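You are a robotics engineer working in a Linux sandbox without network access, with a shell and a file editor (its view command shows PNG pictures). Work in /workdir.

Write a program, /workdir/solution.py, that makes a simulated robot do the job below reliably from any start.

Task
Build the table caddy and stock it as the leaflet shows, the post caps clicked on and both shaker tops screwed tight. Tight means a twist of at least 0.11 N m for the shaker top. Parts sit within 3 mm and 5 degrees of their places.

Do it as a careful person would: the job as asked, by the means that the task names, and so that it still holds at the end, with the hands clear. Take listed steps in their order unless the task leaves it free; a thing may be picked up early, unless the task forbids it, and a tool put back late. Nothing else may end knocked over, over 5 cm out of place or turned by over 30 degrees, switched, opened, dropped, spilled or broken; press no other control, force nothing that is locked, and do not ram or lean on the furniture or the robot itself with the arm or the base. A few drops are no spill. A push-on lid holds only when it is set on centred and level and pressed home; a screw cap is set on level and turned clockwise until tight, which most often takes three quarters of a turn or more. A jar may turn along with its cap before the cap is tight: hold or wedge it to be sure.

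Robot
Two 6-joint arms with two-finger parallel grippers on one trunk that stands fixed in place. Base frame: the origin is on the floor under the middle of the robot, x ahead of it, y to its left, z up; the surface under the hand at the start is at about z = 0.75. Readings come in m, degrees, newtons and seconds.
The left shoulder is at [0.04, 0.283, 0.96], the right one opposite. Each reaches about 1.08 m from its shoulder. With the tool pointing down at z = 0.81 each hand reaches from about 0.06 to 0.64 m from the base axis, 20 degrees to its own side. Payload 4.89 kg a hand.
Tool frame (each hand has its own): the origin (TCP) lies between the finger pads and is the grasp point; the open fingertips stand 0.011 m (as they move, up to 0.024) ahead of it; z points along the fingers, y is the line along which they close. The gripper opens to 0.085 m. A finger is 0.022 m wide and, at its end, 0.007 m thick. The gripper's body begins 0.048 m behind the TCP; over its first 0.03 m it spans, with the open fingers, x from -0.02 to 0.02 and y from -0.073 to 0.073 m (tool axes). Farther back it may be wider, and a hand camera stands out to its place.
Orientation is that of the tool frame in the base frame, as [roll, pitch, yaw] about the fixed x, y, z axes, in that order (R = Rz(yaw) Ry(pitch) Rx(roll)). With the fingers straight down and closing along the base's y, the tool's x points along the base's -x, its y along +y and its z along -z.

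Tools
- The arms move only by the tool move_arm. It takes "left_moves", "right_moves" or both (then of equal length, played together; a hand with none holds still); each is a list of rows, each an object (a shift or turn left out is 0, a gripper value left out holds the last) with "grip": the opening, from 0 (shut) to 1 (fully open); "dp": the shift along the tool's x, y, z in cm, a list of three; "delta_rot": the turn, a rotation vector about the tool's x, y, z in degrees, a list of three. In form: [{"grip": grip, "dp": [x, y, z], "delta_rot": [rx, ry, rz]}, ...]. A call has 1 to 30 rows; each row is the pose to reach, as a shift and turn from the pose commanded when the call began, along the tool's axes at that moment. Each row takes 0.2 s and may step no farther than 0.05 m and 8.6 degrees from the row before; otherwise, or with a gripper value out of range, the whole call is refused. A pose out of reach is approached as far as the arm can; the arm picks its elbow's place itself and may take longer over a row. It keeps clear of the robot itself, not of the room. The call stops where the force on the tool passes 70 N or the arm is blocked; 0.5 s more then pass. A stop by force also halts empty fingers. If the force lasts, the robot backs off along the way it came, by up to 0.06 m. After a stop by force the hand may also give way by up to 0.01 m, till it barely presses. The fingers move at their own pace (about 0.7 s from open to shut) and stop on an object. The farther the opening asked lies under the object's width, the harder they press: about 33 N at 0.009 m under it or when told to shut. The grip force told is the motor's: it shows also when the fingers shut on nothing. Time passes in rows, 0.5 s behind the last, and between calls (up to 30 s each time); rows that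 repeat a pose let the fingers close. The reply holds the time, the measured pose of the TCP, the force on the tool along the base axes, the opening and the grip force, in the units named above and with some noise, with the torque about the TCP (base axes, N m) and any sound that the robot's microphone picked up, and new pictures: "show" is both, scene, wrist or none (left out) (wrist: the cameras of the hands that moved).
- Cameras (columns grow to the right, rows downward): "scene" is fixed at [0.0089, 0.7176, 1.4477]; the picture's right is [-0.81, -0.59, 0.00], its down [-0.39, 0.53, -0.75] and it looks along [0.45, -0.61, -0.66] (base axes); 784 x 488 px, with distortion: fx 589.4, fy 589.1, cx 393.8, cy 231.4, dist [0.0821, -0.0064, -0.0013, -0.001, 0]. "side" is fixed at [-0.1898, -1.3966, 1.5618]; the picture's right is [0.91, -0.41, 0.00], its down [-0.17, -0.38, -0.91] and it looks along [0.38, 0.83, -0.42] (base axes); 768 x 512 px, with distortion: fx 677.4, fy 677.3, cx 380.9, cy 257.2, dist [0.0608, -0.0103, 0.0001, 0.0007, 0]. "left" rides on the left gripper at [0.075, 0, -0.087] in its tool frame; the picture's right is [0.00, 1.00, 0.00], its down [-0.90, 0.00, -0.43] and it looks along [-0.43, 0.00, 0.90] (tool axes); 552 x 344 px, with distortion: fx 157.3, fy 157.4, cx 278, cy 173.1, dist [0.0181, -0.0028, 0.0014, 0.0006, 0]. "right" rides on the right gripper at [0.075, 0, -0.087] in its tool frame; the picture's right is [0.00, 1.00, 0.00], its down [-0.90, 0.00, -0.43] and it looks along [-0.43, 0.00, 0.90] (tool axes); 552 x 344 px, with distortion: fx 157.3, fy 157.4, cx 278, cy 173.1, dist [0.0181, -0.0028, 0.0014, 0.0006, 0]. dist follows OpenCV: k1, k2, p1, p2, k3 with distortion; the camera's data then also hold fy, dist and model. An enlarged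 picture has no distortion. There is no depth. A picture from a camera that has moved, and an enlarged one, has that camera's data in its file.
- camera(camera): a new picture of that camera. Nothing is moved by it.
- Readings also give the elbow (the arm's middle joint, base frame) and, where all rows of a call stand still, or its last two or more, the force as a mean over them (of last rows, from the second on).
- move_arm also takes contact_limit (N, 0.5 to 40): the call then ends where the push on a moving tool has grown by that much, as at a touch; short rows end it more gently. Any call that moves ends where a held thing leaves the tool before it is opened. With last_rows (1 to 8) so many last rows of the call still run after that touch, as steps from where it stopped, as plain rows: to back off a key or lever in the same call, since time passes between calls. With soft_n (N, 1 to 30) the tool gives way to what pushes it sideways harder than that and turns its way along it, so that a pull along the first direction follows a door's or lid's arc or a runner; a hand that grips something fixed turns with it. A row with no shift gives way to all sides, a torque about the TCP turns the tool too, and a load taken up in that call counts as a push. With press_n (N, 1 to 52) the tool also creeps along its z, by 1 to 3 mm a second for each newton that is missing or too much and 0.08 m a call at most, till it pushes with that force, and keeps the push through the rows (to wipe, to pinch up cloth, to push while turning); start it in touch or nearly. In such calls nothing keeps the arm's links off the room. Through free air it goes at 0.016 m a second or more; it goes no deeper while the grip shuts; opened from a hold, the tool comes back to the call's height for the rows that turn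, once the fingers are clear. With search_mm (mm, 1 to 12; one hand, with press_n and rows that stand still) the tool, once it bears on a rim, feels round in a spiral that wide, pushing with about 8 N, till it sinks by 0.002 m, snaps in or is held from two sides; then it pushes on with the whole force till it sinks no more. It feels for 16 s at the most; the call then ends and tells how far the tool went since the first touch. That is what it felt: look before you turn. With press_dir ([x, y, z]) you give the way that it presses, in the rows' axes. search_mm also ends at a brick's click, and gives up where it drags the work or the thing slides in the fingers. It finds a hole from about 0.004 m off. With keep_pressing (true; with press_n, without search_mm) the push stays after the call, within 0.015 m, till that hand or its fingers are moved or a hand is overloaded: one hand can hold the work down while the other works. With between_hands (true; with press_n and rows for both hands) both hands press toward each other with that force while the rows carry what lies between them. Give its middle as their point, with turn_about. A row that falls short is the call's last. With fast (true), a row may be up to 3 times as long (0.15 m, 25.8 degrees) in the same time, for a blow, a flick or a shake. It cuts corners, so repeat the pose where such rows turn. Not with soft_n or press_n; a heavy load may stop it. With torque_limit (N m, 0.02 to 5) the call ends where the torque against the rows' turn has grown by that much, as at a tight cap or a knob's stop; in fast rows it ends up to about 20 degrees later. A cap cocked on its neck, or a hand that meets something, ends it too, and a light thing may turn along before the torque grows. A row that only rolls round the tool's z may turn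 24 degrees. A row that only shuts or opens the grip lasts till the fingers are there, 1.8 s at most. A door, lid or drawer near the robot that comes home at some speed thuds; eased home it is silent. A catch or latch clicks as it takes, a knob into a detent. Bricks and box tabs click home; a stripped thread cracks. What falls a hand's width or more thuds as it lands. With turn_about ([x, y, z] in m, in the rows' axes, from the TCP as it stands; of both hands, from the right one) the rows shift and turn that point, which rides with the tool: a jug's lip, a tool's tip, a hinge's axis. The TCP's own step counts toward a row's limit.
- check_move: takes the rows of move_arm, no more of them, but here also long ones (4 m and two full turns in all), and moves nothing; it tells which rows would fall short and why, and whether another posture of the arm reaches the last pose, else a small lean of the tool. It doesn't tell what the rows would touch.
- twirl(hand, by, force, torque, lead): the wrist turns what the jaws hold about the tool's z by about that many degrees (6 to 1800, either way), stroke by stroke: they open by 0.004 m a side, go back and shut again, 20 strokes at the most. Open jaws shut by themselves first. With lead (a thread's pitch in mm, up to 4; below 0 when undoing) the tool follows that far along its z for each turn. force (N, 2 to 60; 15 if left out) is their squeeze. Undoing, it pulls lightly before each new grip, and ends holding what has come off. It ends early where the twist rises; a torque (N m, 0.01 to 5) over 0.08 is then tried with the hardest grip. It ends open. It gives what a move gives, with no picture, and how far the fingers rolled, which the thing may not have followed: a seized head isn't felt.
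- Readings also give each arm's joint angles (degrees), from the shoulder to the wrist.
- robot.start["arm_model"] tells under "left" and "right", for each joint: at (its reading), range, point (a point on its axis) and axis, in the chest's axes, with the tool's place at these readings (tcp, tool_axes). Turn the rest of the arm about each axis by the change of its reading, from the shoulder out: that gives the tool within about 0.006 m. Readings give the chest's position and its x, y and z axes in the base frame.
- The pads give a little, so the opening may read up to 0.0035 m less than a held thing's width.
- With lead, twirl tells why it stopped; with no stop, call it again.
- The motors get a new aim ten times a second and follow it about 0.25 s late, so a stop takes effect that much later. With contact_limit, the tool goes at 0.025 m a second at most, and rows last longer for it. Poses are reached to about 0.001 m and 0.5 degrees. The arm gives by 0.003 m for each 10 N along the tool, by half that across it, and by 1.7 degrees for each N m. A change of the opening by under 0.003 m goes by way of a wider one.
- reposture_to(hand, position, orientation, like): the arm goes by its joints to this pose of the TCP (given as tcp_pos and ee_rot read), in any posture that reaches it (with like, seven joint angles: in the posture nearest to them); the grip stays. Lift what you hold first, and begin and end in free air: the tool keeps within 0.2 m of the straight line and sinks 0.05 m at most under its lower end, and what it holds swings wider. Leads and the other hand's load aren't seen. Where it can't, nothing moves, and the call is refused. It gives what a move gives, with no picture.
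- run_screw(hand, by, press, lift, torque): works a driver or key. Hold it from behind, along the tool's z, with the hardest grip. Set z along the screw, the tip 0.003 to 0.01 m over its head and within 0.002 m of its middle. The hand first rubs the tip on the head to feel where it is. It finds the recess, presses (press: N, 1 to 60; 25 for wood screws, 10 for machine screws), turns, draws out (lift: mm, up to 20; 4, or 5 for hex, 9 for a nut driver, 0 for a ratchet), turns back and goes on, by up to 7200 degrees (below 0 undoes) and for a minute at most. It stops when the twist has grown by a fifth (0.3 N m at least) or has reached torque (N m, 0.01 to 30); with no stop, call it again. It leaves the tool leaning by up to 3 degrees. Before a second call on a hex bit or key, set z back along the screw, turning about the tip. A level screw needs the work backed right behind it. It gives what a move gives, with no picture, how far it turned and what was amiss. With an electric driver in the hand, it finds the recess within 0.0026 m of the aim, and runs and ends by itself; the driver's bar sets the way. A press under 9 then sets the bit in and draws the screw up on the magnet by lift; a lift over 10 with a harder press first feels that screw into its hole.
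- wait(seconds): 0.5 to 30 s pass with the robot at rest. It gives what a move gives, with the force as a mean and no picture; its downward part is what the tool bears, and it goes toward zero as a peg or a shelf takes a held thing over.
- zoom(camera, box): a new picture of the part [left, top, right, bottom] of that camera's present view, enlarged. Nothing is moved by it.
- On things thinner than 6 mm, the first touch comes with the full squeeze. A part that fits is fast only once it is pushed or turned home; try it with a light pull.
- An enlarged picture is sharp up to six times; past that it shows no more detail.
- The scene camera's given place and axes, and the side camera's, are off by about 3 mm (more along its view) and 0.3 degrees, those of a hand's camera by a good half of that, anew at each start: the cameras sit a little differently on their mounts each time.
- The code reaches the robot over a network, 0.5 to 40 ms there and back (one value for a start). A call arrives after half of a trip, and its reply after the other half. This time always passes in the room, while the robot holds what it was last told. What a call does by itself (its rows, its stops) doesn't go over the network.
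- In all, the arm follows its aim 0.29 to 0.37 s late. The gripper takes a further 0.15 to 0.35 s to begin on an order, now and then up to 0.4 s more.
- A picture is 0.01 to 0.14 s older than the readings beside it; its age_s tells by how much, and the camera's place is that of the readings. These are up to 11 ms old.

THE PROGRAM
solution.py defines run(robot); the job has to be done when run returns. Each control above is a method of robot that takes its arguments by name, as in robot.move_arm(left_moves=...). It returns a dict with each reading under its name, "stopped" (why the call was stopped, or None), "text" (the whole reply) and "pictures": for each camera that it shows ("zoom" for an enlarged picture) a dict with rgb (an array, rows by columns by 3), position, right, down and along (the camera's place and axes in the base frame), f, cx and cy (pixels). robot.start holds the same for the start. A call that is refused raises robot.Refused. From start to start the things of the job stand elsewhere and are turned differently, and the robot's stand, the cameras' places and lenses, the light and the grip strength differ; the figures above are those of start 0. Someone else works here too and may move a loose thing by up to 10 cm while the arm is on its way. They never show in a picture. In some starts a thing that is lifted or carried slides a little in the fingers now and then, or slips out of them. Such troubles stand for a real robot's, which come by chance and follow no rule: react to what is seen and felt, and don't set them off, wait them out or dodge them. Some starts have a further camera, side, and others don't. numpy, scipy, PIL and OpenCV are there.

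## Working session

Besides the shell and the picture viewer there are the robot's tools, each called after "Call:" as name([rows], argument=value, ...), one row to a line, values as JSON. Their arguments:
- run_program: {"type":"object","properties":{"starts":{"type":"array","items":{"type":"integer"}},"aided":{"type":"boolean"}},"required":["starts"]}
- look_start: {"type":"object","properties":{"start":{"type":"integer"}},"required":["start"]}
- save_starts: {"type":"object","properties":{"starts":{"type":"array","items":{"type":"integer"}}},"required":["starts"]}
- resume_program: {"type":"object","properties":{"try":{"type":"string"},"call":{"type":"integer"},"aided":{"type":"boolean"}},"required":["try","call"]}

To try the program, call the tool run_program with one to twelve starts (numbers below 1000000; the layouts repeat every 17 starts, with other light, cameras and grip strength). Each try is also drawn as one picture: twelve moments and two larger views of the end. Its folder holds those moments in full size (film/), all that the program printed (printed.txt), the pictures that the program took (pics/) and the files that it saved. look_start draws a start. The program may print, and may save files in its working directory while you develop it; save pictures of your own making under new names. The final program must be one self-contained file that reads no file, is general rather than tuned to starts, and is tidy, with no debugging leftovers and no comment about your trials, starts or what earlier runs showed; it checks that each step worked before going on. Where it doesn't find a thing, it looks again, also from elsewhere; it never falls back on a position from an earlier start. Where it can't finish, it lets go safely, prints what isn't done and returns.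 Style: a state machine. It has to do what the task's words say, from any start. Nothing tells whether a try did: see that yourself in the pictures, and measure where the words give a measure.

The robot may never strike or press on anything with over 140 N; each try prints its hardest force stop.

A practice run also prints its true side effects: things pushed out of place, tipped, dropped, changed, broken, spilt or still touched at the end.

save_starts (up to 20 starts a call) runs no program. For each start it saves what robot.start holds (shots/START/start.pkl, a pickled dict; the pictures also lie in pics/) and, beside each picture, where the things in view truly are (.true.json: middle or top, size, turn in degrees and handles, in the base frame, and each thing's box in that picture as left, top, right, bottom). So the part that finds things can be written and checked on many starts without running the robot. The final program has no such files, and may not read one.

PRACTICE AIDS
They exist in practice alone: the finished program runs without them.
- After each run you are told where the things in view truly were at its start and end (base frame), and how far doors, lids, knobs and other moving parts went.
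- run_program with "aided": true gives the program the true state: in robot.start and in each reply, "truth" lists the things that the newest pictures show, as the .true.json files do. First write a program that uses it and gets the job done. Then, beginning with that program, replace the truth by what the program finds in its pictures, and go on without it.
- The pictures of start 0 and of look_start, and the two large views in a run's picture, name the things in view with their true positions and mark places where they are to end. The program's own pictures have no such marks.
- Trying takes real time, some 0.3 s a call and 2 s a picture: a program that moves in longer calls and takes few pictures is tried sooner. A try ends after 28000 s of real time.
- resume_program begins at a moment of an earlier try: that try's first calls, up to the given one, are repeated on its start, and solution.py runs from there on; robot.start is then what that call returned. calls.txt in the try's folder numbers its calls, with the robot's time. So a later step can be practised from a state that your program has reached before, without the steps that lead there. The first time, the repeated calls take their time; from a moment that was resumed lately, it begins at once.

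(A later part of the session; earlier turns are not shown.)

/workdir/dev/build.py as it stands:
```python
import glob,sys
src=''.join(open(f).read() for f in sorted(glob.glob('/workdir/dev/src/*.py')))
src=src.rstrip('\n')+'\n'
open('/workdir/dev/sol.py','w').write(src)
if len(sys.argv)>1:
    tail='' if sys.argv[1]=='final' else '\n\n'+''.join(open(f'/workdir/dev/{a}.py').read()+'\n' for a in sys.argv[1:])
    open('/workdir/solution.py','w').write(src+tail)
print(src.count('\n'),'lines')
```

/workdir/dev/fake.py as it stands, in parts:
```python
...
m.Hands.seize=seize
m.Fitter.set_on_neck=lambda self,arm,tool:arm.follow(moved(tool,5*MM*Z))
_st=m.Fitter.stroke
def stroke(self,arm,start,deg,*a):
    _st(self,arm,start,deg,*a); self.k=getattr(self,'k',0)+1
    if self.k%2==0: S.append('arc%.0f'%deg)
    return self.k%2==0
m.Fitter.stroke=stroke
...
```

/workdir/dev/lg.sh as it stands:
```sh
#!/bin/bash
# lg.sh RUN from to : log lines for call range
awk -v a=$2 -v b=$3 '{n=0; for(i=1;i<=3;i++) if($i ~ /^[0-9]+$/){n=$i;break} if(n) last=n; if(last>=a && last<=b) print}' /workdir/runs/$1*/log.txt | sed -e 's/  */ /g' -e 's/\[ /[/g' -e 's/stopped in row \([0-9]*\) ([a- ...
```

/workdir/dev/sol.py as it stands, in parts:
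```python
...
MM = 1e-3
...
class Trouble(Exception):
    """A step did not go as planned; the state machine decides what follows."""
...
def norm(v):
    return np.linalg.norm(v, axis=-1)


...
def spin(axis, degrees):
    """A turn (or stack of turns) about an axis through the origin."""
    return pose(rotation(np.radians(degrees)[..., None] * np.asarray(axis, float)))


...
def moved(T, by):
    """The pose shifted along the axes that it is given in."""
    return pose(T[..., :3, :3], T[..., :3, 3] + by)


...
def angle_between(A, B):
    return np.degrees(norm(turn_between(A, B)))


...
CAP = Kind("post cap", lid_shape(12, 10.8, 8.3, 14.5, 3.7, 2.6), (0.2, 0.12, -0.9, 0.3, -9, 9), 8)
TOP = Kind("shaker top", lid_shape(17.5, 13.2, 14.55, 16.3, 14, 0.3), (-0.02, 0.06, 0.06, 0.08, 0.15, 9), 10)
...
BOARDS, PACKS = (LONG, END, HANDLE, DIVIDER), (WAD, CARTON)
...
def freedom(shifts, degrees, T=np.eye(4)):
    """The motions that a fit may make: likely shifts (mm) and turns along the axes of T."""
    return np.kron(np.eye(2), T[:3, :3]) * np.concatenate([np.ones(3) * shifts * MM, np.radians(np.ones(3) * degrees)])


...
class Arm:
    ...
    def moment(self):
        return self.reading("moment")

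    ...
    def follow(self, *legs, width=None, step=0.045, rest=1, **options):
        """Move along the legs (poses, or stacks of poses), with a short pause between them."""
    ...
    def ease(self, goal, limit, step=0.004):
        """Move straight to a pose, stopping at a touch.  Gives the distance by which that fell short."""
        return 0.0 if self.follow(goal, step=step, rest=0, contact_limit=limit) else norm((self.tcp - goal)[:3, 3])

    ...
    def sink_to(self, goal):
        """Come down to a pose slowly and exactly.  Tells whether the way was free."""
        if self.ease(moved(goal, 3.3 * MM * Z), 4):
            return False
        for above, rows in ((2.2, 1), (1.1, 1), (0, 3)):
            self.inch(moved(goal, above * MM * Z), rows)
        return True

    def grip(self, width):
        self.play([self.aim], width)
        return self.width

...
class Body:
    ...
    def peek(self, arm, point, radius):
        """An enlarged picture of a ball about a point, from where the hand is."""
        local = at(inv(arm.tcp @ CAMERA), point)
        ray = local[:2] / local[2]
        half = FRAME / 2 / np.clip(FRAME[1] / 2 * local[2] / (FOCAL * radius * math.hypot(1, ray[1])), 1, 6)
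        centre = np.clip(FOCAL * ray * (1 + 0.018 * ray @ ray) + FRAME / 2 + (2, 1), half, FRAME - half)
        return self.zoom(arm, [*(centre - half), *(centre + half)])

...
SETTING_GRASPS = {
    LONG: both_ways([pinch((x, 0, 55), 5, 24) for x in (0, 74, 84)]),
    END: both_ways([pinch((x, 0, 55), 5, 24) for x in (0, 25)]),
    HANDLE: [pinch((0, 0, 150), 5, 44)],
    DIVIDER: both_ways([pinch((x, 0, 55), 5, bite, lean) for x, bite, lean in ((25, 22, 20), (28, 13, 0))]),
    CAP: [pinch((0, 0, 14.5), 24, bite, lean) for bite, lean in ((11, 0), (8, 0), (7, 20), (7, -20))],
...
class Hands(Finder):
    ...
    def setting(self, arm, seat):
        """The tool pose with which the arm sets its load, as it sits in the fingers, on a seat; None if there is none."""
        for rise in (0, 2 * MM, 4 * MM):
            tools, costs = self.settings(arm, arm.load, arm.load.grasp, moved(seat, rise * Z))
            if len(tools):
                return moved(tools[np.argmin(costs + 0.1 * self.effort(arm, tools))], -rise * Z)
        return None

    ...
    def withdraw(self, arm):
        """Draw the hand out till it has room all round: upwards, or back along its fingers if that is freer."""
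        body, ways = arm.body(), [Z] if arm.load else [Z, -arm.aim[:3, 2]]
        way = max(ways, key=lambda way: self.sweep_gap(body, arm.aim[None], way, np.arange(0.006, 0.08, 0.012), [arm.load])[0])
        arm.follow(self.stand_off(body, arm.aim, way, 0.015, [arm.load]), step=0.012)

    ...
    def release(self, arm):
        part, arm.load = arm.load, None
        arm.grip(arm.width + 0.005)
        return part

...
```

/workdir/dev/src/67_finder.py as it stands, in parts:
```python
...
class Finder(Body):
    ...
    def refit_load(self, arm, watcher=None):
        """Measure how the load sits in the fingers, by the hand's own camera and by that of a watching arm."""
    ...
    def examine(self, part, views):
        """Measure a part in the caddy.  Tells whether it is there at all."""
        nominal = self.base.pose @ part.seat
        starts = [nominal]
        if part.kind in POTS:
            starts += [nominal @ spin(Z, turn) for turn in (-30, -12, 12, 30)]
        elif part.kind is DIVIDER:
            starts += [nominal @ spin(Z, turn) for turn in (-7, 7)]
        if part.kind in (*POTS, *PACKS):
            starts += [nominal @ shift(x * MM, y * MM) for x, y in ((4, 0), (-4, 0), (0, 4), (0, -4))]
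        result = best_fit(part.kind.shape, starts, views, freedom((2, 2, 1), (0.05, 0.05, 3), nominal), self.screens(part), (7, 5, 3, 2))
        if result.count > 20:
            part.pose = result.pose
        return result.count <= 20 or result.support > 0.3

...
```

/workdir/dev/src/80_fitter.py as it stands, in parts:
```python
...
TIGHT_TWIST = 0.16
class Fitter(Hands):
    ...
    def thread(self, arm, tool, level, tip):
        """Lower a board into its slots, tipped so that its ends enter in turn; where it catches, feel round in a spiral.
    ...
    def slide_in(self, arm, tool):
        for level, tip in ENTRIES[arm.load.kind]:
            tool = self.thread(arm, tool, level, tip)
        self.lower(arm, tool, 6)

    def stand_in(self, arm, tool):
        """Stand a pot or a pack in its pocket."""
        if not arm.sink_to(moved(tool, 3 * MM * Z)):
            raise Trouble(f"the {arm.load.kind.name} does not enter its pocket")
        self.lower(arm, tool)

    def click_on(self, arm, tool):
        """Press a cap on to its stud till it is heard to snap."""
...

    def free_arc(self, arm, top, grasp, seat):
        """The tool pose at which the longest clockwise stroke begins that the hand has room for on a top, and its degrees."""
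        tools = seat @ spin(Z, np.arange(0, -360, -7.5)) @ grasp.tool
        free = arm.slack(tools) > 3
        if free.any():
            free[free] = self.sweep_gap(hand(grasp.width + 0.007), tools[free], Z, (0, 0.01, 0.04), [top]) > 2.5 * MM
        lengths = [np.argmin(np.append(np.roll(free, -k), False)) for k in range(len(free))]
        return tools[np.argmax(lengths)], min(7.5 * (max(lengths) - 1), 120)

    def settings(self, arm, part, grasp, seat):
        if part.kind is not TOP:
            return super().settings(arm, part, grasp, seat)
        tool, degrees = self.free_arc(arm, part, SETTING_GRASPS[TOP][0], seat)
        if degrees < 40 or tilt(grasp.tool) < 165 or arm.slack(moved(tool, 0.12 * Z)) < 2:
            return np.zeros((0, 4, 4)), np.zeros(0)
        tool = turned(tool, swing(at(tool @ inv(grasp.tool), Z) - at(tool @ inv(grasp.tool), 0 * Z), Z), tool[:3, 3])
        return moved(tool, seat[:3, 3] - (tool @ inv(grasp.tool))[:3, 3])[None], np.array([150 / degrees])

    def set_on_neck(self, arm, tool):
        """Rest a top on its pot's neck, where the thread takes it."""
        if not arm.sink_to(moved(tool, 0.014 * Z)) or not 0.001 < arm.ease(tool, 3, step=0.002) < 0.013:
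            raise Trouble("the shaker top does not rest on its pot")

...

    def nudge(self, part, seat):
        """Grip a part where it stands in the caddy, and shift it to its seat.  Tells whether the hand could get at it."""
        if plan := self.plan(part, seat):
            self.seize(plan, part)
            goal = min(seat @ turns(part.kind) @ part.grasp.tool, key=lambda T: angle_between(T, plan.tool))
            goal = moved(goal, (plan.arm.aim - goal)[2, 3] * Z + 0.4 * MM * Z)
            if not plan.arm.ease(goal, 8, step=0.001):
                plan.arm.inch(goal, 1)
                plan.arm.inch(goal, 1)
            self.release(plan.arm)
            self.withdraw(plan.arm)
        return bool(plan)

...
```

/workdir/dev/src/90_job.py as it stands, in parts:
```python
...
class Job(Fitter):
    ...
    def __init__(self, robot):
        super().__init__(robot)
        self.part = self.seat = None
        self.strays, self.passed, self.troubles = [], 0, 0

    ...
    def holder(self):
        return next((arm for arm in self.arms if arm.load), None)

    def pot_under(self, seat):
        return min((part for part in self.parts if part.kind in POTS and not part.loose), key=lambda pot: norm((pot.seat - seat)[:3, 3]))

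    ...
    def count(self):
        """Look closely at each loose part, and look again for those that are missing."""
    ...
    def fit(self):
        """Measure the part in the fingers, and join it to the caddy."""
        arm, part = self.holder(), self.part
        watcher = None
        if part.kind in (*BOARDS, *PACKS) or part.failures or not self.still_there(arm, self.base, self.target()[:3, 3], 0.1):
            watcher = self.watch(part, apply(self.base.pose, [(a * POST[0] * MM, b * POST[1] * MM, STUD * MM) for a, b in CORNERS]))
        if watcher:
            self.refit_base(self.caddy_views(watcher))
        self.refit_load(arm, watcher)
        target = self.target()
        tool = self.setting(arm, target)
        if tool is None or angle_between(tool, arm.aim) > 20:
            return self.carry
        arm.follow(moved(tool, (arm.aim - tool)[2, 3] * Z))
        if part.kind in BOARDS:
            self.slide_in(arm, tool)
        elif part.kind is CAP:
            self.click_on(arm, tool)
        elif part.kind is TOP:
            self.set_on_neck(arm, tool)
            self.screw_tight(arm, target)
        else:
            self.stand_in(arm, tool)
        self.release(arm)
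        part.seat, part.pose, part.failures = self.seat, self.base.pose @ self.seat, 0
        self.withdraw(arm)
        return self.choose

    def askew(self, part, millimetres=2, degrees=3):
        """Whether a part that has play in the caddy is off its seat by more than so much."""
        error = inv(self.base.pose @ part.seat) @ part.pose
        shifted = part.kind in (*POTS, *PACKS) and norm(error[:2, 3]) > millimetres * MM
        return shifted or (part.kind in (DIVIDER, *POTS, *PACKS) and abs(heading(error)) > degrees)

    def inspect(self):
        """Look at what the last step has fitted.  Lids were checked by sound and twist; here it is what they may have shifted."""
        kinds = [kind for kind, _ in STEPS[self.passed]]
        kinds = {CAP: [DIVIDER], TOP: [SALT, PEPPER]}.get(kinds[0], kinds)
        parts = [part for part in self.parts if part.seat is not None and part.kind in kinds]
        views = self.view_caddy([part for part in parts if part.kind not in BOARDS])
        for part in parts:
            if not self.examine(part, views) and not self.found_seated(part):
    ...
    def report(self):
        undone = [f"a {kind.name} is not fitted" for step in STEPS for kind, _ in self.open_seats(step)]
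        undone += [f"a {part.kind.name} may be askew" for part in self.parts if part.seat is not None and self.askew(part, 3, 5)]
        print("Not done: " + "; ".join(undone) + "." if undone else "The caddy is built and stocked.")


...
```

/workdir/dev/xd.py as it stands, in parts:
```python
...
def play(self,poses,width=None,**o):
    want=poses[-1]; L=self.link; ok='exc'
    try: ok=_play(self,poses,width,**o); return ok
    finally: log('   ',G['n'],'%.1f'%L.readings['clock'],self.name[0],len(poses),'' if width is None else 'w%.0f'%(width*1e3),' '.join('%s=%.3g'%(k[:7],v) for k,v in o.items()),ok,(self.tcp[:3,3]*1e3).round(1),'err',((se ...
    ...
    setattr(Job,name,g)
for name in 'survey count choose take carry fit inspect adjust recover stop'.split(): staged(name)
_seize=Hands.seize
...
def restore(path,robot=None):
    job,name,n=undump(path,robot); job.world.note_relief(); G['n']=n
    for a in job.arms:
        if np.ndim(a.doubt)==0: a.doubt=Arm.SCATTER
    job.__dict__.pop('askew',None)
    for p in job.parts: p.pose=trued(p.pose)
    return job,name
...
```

```bash
cd /workdir; dev/lg.sh 038 685 866 150 | grep -v "^ [0-9]* [0-9.]* r 3 True" | awk '{ if ($0 ~ /w42|w0 /) next; print }' | cut -c1-165 | head -90
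```

```text
 685 1114.6 r 11 torque_=0.16 True [452.8 212. 868.4] err [-0.5 -0.1 0. ] [0.3 -0.1 -0.3] F=[1.4 0.4 0.9] M=[0. -0.07 -0.01] w=33.9 
 687 1117.8 r 2 True [454.3 211.9 864.3] err [-1.1 0. 0.5] [-0.3 -0.2 -0.3] F=[0.5 -0.4 0.6] M=[0.01 -0.02 -0.04] w=41.9 
 689 1122.6 r 11 torque_=0.16 True [454.6 211.4 863.7] err [-0.8 -0.5 -0.1] [-0.2 -0.3 -0.1] F=[0. 0.5 -0.3] M=[-0.02 -0.04 0.03] w=33.8 
 692 1129.7 r 11 torque_=0.16 True [454.9 211.3 863.5] err [-0.5 -0.6 -0.3] [-0. -0.3 -0.3] F=[-0.3 0.7 -0.4] M=[-0.02 0.03 0.01] w=34.2 
 695 1136.1 r 11 torque_=0.16 True [454.6 211.7 864. ] err [-0.8 -0.2 0.2] [-0. -0.3 -0.3] F=[0.5 0.1 0.3] M=[0.04 -0.06 0.03] w=34.1 
 698 1142.3 r 11 torque_=0.16 True [454.8 212. 863.2] err [-0.6 0.1 -0.6] [-0.1 -0.3 -0.3] F=[0. 0.3 1. ] M=[-0.01 -0.01 0.03] w=33.9 
 701 1148.8 r 11 torque_=0.16 True [454.5 211.3 864. ] err [-0.9 -0.6 0.2] [0.1 -0.2 -0.2] F=[0.3 0.7 1.1] M=[-0.02 -0.03 -0.03] w=34.3 
 704 1156.2 r 11 torque_=0.16 True [455.4 211.9 863.8] err [0. 0. -0.] [0.1 -0.2 -0.2] F=[0.8 0.1 0.3] M=[-0.01 -0.01 -0.01] w=33.5 
 707 1164.1 r 11 torque_=0.16 True [454.5 211.8 863.8] err [-0.9 -0.1 -0. ] [0.1 -0.2 -0.4] F=[1. 0.7 0.2] M=[0.03 -0.03 -0.01] w=33.6 
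 710 1170.3 r 11 torque_=0.16 True [455.4 211.7 863.2] err [0. -0.2 -0.6] [0.3 -0.2 -0.3] F=[0.5 0.5 -0.5] M=[0.04 0.02 0.02] w=33.5 
 713 1175.5 r 2 True [455.5 211.9 864. ] err [0.1 0. 7.2] [0.1 -0.3 -0.2] F=[-1.6 -3.5 13.9] M=[-0.08 0.08 0.01] w=33.6 
 734 1202.0 r 1 True [455.3 211.2 863.6] err [-0.1 -0.7 -0.2] [0.1 0. -0.3] F=[0.1 1.1 0.1] M=[0.05 -0.04 0.01] w=33.6 
 737 1207.2 r 2 True [455.5 211.3 863.5] err [0.1 -0.6 6.7] [0.1 0. -0.3] F=[-1.2 -3.1 11.6] M=[-0.09 0.04 -0.01] w=33.5 
 758 1233.6 r 1 True [455. 211.5 863.2] err [-0.4 -0.4 -0.6] [0.1 -0.2 -0.5] F=[0.2 -0.1 0.3] M=[0.02 -0.03 0.02] w=33.5 
 761 1238.9 r 2 True [454.7 211.9 864. ] err [-0.7 0. 7.2] [0.2 -0.1 -0.4] F=[-1.8 -3.1 13.7] M=[-0.1 0.09 -0.01] w=33.4 
 782 1265.5 r 1 True [455.4 211.4 863.9] err [0. -0.5 0.1] [-0.1 0.1 -0.3] F=[0. 0.1 0.2] M=[0. 0.05 -0.01] w=33.4 
 785 1270.0 r 2 True [455.3 211.7 864.3] err [-0.1 -0.2 7.5] [0.1 0. -0.2] F=[-1.7 -4.6 13.4] M=[-0.15 0.1 0.05] w=33.5 
 798 1287.1 r 5 True [454.4 212.5 863.3] err [-1. 0.6 6.5] [0.5 -0. -0.1] F=[-2.4 0.2 12. ] M=[-0.07 0.05 0.13] w=34.0 
 800 1289.7 r 1 w39 True [455.1 211.5 863.4] err [-0.3 -0.4 -0.4] [-0.2 0.1 -0.2] F=[1.2 -0.3 0.4] M=[0.02 0. 0.02] w=39.1 
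 801 1292.6 r 11 True [454.8 211. 977.4] err [-0.5 -0.7 -0.4] [-0.2 0.1 -0.2] F=[0. -0.4 0.2] M=[-0.02 0.02 0.02] w=39.1 
== 801 choose 1293s real 238 cpu 3 shaker top
== 801 take 1293s real 238 cpu 3 shaker top
 > seize shaker top left cost 5.4 open 49 tool (314.0 -282.2 786.9) yaw 5.0 tilt 179.9 grasp (0.0 0.0 29.6) yaw 180.0 tilt 180.0
 802 1297.7 r 20 True [377.4 -549.2 1098.8] err [-2.6 0.8 -1.2] [0.4 -0. -0.3] F=[0.3 0.6 -1.2] M=[0.02 0. 0.01] w=39.1 
 804 1304.6 l 26 w49 True [314.1 -282.9 854.8] err [0.1 -0.7 -2.1] [0. -0. -0.1] F=[-1.2 0.9 0.1] M=[0. -0.01 0.02] w=49.3 
 > 805 still_there TOP sup 0.72 n 113 d=(-0.0 -0.0 0.1) r=(-0.0 -0.0 1.3) (314.0 -282.1 757.4) yaw -173.7 tilt 0.1 
 806 1308.9 l 18 contact=4 True [313.6 -283.2 787.4] err [-0.4 -1. 0.5] [0. -0. -0.1] F=[0.3 0.1 0.2] M=[-0.03 0. 0. ] w=49.3 
 807 1309.8 l 1 True [314.9 -283.1 787.4] err [0.9 -0.9 0.5] [0. -0. -0.1] F=[0.2 -0.4 -0.2] M=[0.02 0.02 0.01] w=49.3 
 809 1313.7 l 6 True [314.2 -282.2 835.5] err [0.2 -0. 0.6] [0. 0.1 -0.1] F=[-0.4 -0.2 -0.2] M=[-0.03 -0.01 0.01] w=34.2 
== 809 carry 1314s real 249 cpu 4 shaker top
 811 1324.5 l 45 True [455.4 41.1 948. ] err [0.1 -0.1 -0.2] [-0.1 0.1 0.2] F=[0.5 -0.5 -0.2] M=[0. 0.02 0.02] w=34.2 
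== 811 fit 1324s real 258 cpu 4 shaker top
 > 812 still_there BASE sup 0.51 n 164 d=(-0.0 0.7 0.0) r=(0.0 -0.0 -0.2) (481.4 127.0 749.5) yaw -90.3 tilt 0.1 
 > 813 refit_load TOP sup 0.77 n 111 d=(-0.3 -0.1 0.3) r=(-0.3 0.3 0.0) (455.2 41.5 918.2) yaw 113.8 tilt 0.4 
 814 1325.8 l 2 True [454.8 41.9 948.8] err [-0.5 0.5 0.7] [0.1 -0. 0.2] F=[-0.4 -0.1 -0.4] M=[0. -0.02 0.02] w=34.2 
 815 1329.9 l 17 contact=4 True [454.2 41.8 881.6] err [-1.1 0.4 0.4] [0.1 -0. 0.2] F=[0.1 -0.6 -0.3] M=[0. -0.05 -0.02] w=34.2 
 816 1330.8 l 1 True [454.2 41.7 880.7] err [-1.1 0.3 0.6] [0.1 -0. 0.2] F=[-0.3 0.5 -0.5] M=[0. -0.02 -0.02] w=34.2 
 817 1331.8 l 1 True [455.4 41.4 878.7] err [0.1 -0. -0.3] [-0.2 -0.3 -0.3] F=[0.4 -0.5 0.2] M=[0.01 0.02 0.02] w=34.2 
 818 1333.0 l 3 True [455.5 41.4 877.6] err [0.2 -0. -0.3] [-0.1 -0.2 -0.2] F=[0. 1. -1.2] M=[0.01 -0.01 0.02] w=34.2 
 819 1334.9 l 7 contact=3 False [455.3 41.5 869. ] err [0. 0.1 5.1] [-0.1 -0.2 -0.2] F=[-0.2 0.7 1. ] M=[-0.02 -0.03 -0.04] w=34.2 STOP7 touch
 820 1339.3 l 18 torque_=0.16 True [455. 40.5 868.6] err [-0.3 -1. -0.4] [0.4 0.4 0.3] F=[-0.6 -0.8 -0.6] M=[0. -0.01 -0.03] w=34.2 
 822 1343.1 l 2 True [455.1 42.2 864.3] err [0.1 0.1 0.6] [-0. 0.5 0.2] F=[-0.3 0.4 0.4] M=[-0.01 -0.01 0.03] w=42.0 
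 824 1348.6 l 18 torque_=0.16 True [455.1 42.2 862.1] err [0.1 0.1 -1.6] [-0. 0.2 0.3] F=[0. -0.3 0.3] M=[0. 0.01 0.01] w=33.9 
 827 1357.3 l 18 torque_=0.16 True [455.8 41.5 864.1] err [0.8 -0.6 0.4] [0.5 0.4 0.3] F=[0.3 -0.1 -0.3] M=[0. -0.01 0. ] w=34.8 
 830 1366.2 l 18 torque_=0.16 True [455.3 41.6 863.7] err [0.3 -0.5 0. ] [0.1 0.1 0.2] F=[0.8 0.9 -0.3] M=[-0.04 0. -0.02] w=35.0 
 833 1375.1 l 18 torque_=0.16 True [454.9 42.1 864.1] err [-0.1 0. 0.4] [0.2 0.2 0.1] F=[-0.2 -0.5 -0.1] M=[0.01 0.02 0.01] w=34.8 
 837 1389.1 l 41 torque_=0.16 True [454.1 41.1 863.2] err [-0.9 -1. -0.5] [0.1 0.2 0.2] F=[-0.6 0.1 -0.2] M=[-0.03 0. 0.02] w=34.1 
 840 1398.1 l 41 torque_=0.16 False [455.8 41.6 863.1] err [0.8 -0.5 -0.6] [-0.1 0.2 76.1] F=[1.2 -0.6 1.3] M=[0.04 -0.06 -0.01] w=34.5 STOP15 the tor
 841 1399.4 l 3 True [455.8 41.6 863.1] err [0. 0. 0.] [0. 0.1 0.2] F=[0.2 0.4 -0.9] M=[0.03 0.03 0.01] w=34.5 
 843 1403.0 l 2 True [454.9 42.5 862.4] err [-0.1 0.4 -1.3] [-0.2 0.1 0.3] F=[-0.6 0.4 0.3] M=[0. -0.01 -0.01] w=42.4 
 845 1406.2 l 41 torque_=0.16 False [456. 41.6 862.4] err [1. -0.5 -1.3] [-0.4 0.3 106.9] F=[-0.4 -1.1 0.6] M=[0.06 -0.05 -0.06] w=33.5 STOP5 the torq
 846 1407.5 l 3 True [456. 41.7 862.4] err [0. 0.1 0. ] [0. 0. 0.] F=[0.3 0.2 -0.1] M=[0.07 -0.01 0. ] w=33.5 
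 848 1411.0 l 2 True [454.5 42.2 864.1] err [-0.5 0.1 0.4] [-0.2 -0.2 0.2] F=[-0.2 0.5 0.5] M=[0.02 0. 0.05] w=42.2 
 850 1415.0 l 41 torque_=0.16 False [454.9 41.7 862.6] err [-0.1 -0.4 -1.1] [-0.3 0.2 102.1] F=[0.8 0.7 1.7] M=[0.07 -0.05 -0.05] w=33.4 STOP7 the tor
 851 1416.2 l 3 True [454.9 41.6 862.6] err [0. -0.1 0. ] [-0.1 -0. 0.2] F=[1. 0.8 0.4] M=[0.05 -0.04 -0.01] w=33.4 
 853 1419.8 l 2 True [455.1 40.8 864.1] err [0.1 -1.3 0.4] [-0.3 -0.2 0.2] F=[0.3 0.6 -0.1] M=[0.02 -0.01 -0.02] w=42.0 
 855 1424.4 l 41 torque_=0.16 False [454.8 42. 861.4] err [-0.2 -0.1 -2.3] [-0.2 0.6 100. ] F=[-1.4 -0.3 0.6] M=[-0.05 0.01 -0.01] w=34.0 STOP7 the to
 856 1425.7 l 3 True [454.8 42.1 861.4] err [0. 0.1 0. ] [0. 0. 0.] F=[-1.3 0.7 1.1] M=[-0.04 0. -0.01] w=34.0 
 858 1429.2 l 2 True [456.1 41.7 863.9] err [1.1 -0.4 0.2] [0.3 -0.1 0.1] F=[-0.6 0.1 0.4] M=[0. -0.02 0.01] w=42.0 
 860 1433.2 l 41 torque_=0.16 False [455. 41.6 860.6] err [0. -0.5 -3.1] [0. 0.2 97.3] F=[-1. -0.6 1.3] M=[-0.01 0.06 -0.02] w=33.9 STOP9 the torque g
 861 1434.5 l 3 True [455.1 41.7 860.6] err [0.1 0.1 0. ] [-0. 0. 0.2] F=[-1.5 -0.7 0.3] M=[0. 0.02 -0.04] w=33.9 
 863 1438.1 l 2 True [456.4 41.5 863.8] err [1.4 -0.6 0.1] [-0. 0.1 0.1] F=[-0.7 1.2 -0.1] M=[0. 0. 0.03] w=42.1 
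 865 1441.0 l 41 torque_=0.16 False [455.4 41.5 861.7] err [0.4 -0.6 -2. ] [-0. 0.2 107.6] F=[-0.3 -1.2 0.1] M=[0. -0.01 0.01] w=34.7 STOP5 the torque
 866 1442.3 l 3 True [455.4 41.5 861.7] err [0. 0. 0.] [0. 0. 0.] F=[-1.8 -1. 0.3] M=[-0.02 0.02 -0.02] w=34.7 
!! 866 Trouble: the shaker top does not get tight.
== 866 recover 1442s real 403 cpu 5 shaker top
```

```bash
cd /workdir; cat > dev/ed.py <<'E'
def sub(f,a,b):
    s=open('/workdir/dev/src/'+f).read(); assert s.count(a)==1,(f,a,s.count(a)); open('/workdir/dev/src/'+f,'w').write(s.replace(a,b))
def cut(f,a,b,new):
    s=open('/workdir/dev/src/'+f).read(); i=s.index(a); j=s.index(b,i) if b else len(s); open('/workdir/dev/src/'+f,'w').write(s[:i]+new+s[j:])
E
python3 - <<'E'
import sys; sys.path.insert(0,'dev')
from ed import *
cut('80_fitter.py','    def set_on_neck','    def nudge','''    def set_on_neck(self, arm, tool, seat):
        """Rest a top on its pot's neck, and start its thread."""
        if not arm.sink_to(moved(tool, 0.014 * Z)) or not 0.001 < arm.ease(tool, 3, step=0.002) < 0.008:
            raise Trouble("the shaker top does not rest on its pot")
        start = arm.aim
        if self.stroke(arm, start, self.free_arc(arm, arm.load, seat)[1], 4 * MM, 8):
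            arm.follow(start)
            raise Trouble("the shaker top sits cocked on its pot")

    def stroke(self, arm, start, degrees, depth, step):
        """Turn a top clockwise while bearing down on it, which keeps its pot from turning along.  Tells whether it is tight."""
        def pressed(turn):
            return moved(start, -depth * Z) @ spin(Z, turn)

        if arm.play([*map(pressed, (0, *np.arange(0, degrees, step), degrees)), start @ spin(Z, degrees)], torque_limit=TIGHT_TWIST):
            return False
        for turn in angle_between(start, arm.tcp) + np.arange(0.5, 8, 1.5):
            arm.play([pressed(turn)] * 5)
            if tight := arm.moment[2] > 0.9 * TIGHT_TWIST:
                break
        arm.follow(arm.tcp)
        return tight

    def screw_home(self, arm, seat):
        """Screw the held top down, stroke by stroke; the last ones are slow and bear down hard.  Tells whether it got tight."""
        top, grasp = arm.load, SETTING_GRASPS[TOP][0]
        start, degrees = self.free_arc(arm, top, seat)
        for turned_by in np.arange(2 * degrees, 1400, degrees):
            back = np.linspace(0, -angle_between(start, arm.aim), 2 + int(degrees / 20))
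            arm.play(list(arm.aim @ spin(Z, back)), grasp.width + 0.007)
            if norm((arm.aim - start)[:3, 3]) > 0.1 * MM:
                arm.follow(start)
            arm.grip(0)
            top.grasp = grasp
            if self.stroke(arm, start, degrees, *((7 * MM, 8) if turned_by < 640 else (15 * MM, 3))):
                return True
        return False

''')
sub('80_fitter.py','def free_arc(self, arm, top, grasp, seat):','def free_arc(self, arm, top, seat):')
sub('80_fitter.py','''        tools = seat @ spin(Z, np.arange(0, -360, -7.5)) @ grasp.tool
''','''        grasp = SETTING_GRASPS[TOP][0]
        tools = seat @ spin(Z, np.arange(0, -360, -7.5)) @ grasp.tool
''')
sub('80_fitter.py','self.free_arc(arm, part, SETTING_GRASPS[TOP][0], seat)','self.free_arc(arm, part, seat)')
cut('90_job.py','        self.refit_load(arm, watcher)\n','    def askew','''        self.refit_load(arm, watcher)
        if part.kind is TOP:
            pot = self.pot_under(self.seat)
            self.examine(pot, [self.peek(looker, pot.middle + 0.02 * Z, 0.045) for looker in (arm, watcher) if looker])
        target = self.target()
        tool = self.setting(arm, target)
        if tool is None or angle_between(tool, arm.aim) > 20:
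            return self.carry
        arm.follow(moved(tool, (arm.aim - tool)[2, 3] * Z))
        if part.kind in BOARDS:
            self.slide_in(arm, tool)
        elif part.kind is CAP:
            self.click_on(arm, tool)
        elif part.kind is TOP:
            self.set_on_neck(arm, tool, target)
        else:
            self.stand_in(arm, tool)
        part.seat, part.failures = self.seat, 0
        return self.screw if part.kind is TOP else self.let_go

    def screw(self):
        self.slack_tops.append(self.part)
        if self.screw_home(self.holder(), self.target()):
            self.slack_tops.pop()
        return self.let_go

    def let_go(self):
        arm = self.holder()
        self.release(arm).pose = self.target()
        self.withdraw(arm)
        return self.choose

''')
sub('90_job.py','self.strays, self.passed, self.troubles = [], 0, 0','self.strays, self.slack_tops, self.passed, self.troubles = [], [], 0, 0')
sub('90_job.py','''        undone += [f"a {part''','''        undone += ["a shaker top is not tight"] * len(self.slack_tops)
        undone += [f"a {part''')
sub('67_finder.py','freedom((2, 2, 1), (0.05, 0.05, 3), nominal)','freedom((2, 2, 0.3), (0.05, 0.05, 3), nominal)')
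s=open('dev/xd.py').read()
s=s.replace("job.__dict__.pop('askew',None)","job.__dict__.pop('askew',None); job.__dict__.setdefault('slack_tops',[])").replace("carry fit inspect","carry fit screw let_go inspect")
open('dev/xd.py','w').write(s)
s=open('dev/fake.py').read()
s=s.replace("lambda self,arm,tool:arm","lambda self,arm,tool,seat:arm").replace("    if self.k%2==0: S.append('arc%.0f'%deg)\n    return self.k%2==0","    S.append('arc%.0f'%deg); return True")
open('dev/fake.py','w').write(s)
E
python3 dev/build.py xd;  tail -qn 2 tmp/fake/*.txt | cut -c1-330
```

```text
2076 lines
The caddy is built and stocked.
0 long:l3 long:l4 end:l3 end:l3 hand:l3 divi:l3 divi:l3 post:r3 post:r3 post:r3 post:r3 salt:l4 chil:r4 pepp:l4 toot:l6 shak:r4 arc60 shak:l6 arc68 suga:r5 napk:r5 | 801s sim, 161 zooms, 46 cpu
Not done: a post cap is not fitted; a salt pot is not fitted; a chilli pot is not fitted; a pepper pot is not fitted; a toothpick pot is not fitted; a shaker top is not fitted; a shaker top is not fitted; a sugar carton is not fitted; a napkin wad is not fitted.
10 long:l3 long:l4 end:l3 end:l3 hand:l3 divi:l3 divi:l3 post:r3 post:r3 post:r3 pepp:r1 | 527s sim, 104 zooms, 36 cpu
Not done: a napkin wad is not fitted.
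11 long:l3 long:l5 end:l3 end:l3 hand:l3 divi:l3 divi:l3 post:l3 post:r3 post:r3 post:r3 salt:r4 chil:r4 pepp:r4 toot:r4 shak:r4 arc60 shak:r4 arc68 suga:r5 napk:r5 | 767s sim, 149 zooms, 38 cpu
The caddy is built and stocked.
12 long:l3 long:l4 end:l3 end:l3 hand:l3 divi:l3 divi:l3 post:r5 post:r3 post:r3 post:r3 salt:r4 chil:r4 pepp:r4 toot:r4 shak:r4 arc60 shak:r4 arc68 suga:r5 napk:r5 | 802s sim, 161 zooms, 46 cpu
Not done: a salt pot is not fitted; a chilli pot is not fitted; a pepper pot is not fitted; a toothpick pot is not fitted; a shaker top is not fitted; a shaker top is not fitted; a sugar carton is not fitted; a napkin wad is not fitted.
13 long:l3 long:l5 end:l3 end:l3 hand:l3 divi:l4 divi:l3 post:r3 post:r4 post:r3 post:l3 chil:r4 | 547s sim, 106 zooms, 40 cpu
Not done: a post cap is not fitted; a salt pot is not fitted; a chilli pot is not fitted; a pepper pot is not fitted; a toothpick pot is not fitted; a shaker top is not fitted; a shaker top is not fitted; a sugar carton is not fitted; a napkin wad is not fitted.
14 long:l3 long:l5 end:l3 end:l3 hand:l3 divi:l4 divi:l3 shak:l2 post:l3 post:r5 post:l3 napk:l2 | 536s sim, 106 zooms, 130 cpu
The caddy is built and stocked.
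15 long:l3 long:l4 end:l3 end:l3 hand:l3 divi:l3 divi:l3 post:r3 post:r3 post:r3 post:r3 salt:l4 chil:r4 pepp:r4 toot:r4 shak:r4 arc60 shak:r4 arc68 suga:r5 napk:r5 | 769s sim, 161 zooms, 41 cpu
Not done: a post cap is not fitted; a salt pot is not fitted; a chilli pot is not fitted; a pepper pot is not fitted; a toothpick pot is not fitted; a shaker top is not fitted; a shaker top is not fitted; a sugar carton is not fitted; a napkin wad is not fitted.
16 long:l3 long:l4 end:l3 end:l3 hand:l3 divi:l3 divi:l3 post:r3 chil:r2 post:r3 post:r3 chil:r1 chil:r1 chil:r1 chil:r1 chil:r1 | 601s sim, 120 zooms, 95 cpu
Not done: a napkin wad is not fitted.
4 long:l3 long:l4 end:l3 end:l3 hand:l3 divi:l3 divi:l3 post:r3 post:r3 post:r3 post:l3 salt:r4 chil:r4 pepp:r4 toot:r4 shak:r4 arc60 shak:r4 arc68 suga:l5 napk:r5 | 789s sim, 149 zooms, 42 cpu
Not done: a post cap is not fitted; a salt pot is not fitted; a chilli pot is not fitted; a pepper pot is not fitted; a toothpick pot is not fitted; a shaker top is not fitted; a shaker top is not fitted; a sugar carton is not fitted; a napkin wad is not fitted.
5 long:l3 long:l4 end:l3 end:l3 hand:l3 divi:l3 divi:l3 napk:l2 post:r3 post:r3 post:r3 shak:r2 suga:r1 | 531s sim, 106 zooms, 118 cpu
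== 763 take 1325s real 236 cpu 233 sugar carton
9 long:l3 long:l4 end:l3 end:l3 hand:l3 divi:l3 divi:l3 post:r3 post:r5 post:r5 post:l3 salt:r4 chil:r4 pepp:r4 toot:r4 shak:r4 arc60 shak:l4 arc68 suga:r2 napk:r5 suga:r1 suga:r1 suga:r1 suga:r1 suga:r1 suga:r1 suga:r1 suga:r1 suga:r1 suga:r1 suga:r1 suga:r1 suga:r1 suga:r1 suga:r1 suga:r1 suga:r1 suga:r1 suga:r1 suga:r1 suga:r
```

Call:
resume_program(try="034_start0", call=668, aided=true)

```text
start 0: the program ran to its end; ended at 1553 s after 273 calls; force stops 0; side effects: none; picture: runs/039_start0/film.png
truly, at the start (base frame, m): caddy base middle [0.48, 0.125, 0.791], turned -90.0 degrees; handle board middle [0.438, 0.48, 0.833], turned -5.0 degrees; long board middle [0.435, 0.44, 0.785], turned -5.0 degrees; end board middle [0.36, 0.359, 0.785], turned -5.0 degrees; cross divider middle [0.357, 0.316, 0.785], turned -5.0 degrees; long board middle [0.431, 0.397, 0.785], turned -5.0 degrees; end board middle [0.496, 0.349, 0.785], turned -5.0 degrees; cross divider middle [0.492, 0.306, 0.785], turned -5.0 degrees; salt pot middle [0.353, 0.069, 0.789], turned 111.0 degrees; pepper pot middle [0.343, 0.198, 0.789], turned 100.0 degrees; chilli pot middle [0.312, -0.217, 0.797], turned -173.0 degrees; toothpick pot middle [0.319, -0.377, 0.79], turned 61.0 degrees; sugar sachet carton middle [0.428, -0.081, 0.792], turned -16.0 degrees; cream napkin wad middle [0.525, -0.095, 0.81], turned -90.0 degrees; post cap middle [0.582, -0.079, 0.757], turned 101.0 degrees; post cap middle [0.427, -0.363, 0.757], turned -73.0 degrees
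truly, at the end (base frame, m): caddy base middle [0.481, 0.127, 0.791], turned -90.0 degrees; handle board middle [0.482, 0.126, 0.843], turned -90.0 degrees; long board middle [0.426, 0.127, 0.795], turned -90.0 degrees; end board middle [0.481, 0.013, 0.795], turned 0.0 degrees; cross divider middle [0.482, 0.068, 0.796], turned 0.0 degrees; long board middle [0.536, 0.127, 0.795], turned -90.0 degrees; end board middle [0.482, 0.241, 0.795], turned 0.0 degrees; cross divider middle [0.482, 0.185, 0.796], turned -1.0 degrees; salt pot middle [0.454, 0.213, 0.807], turned 159.0 degrees; pepper pot middle [0.456, 0.041, 0.807], turned -14.0 degrees; chilli pot middle [0.507, 0.212, 0.807], turned 179.0 degrees; toothpick pot middle [0.507, 0.043, 0.808], turned 90.0 degrees; sugar sachet carton middle [0.454, 0.128, 0.802], turned -90.0 degrees; cream napkin wad middle [0.507, 0.127, 0.82], turned -89.0 degrees; post cap middle [0.427, 0.241, 0.831], turned -169.0 degrees; post cap middle [0.536, 0.241, 0.831], turned 91.0 degrees
resume /workdir/runs/034_start0/ck/0668_choose_1077.6.pkl
809 Trouble: the salt pot is not where it was.
828 Trouble: the fingers did not close on the salt pot.
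941 Not done: a salt pot may be askew; a pepper pot may be askew.
```

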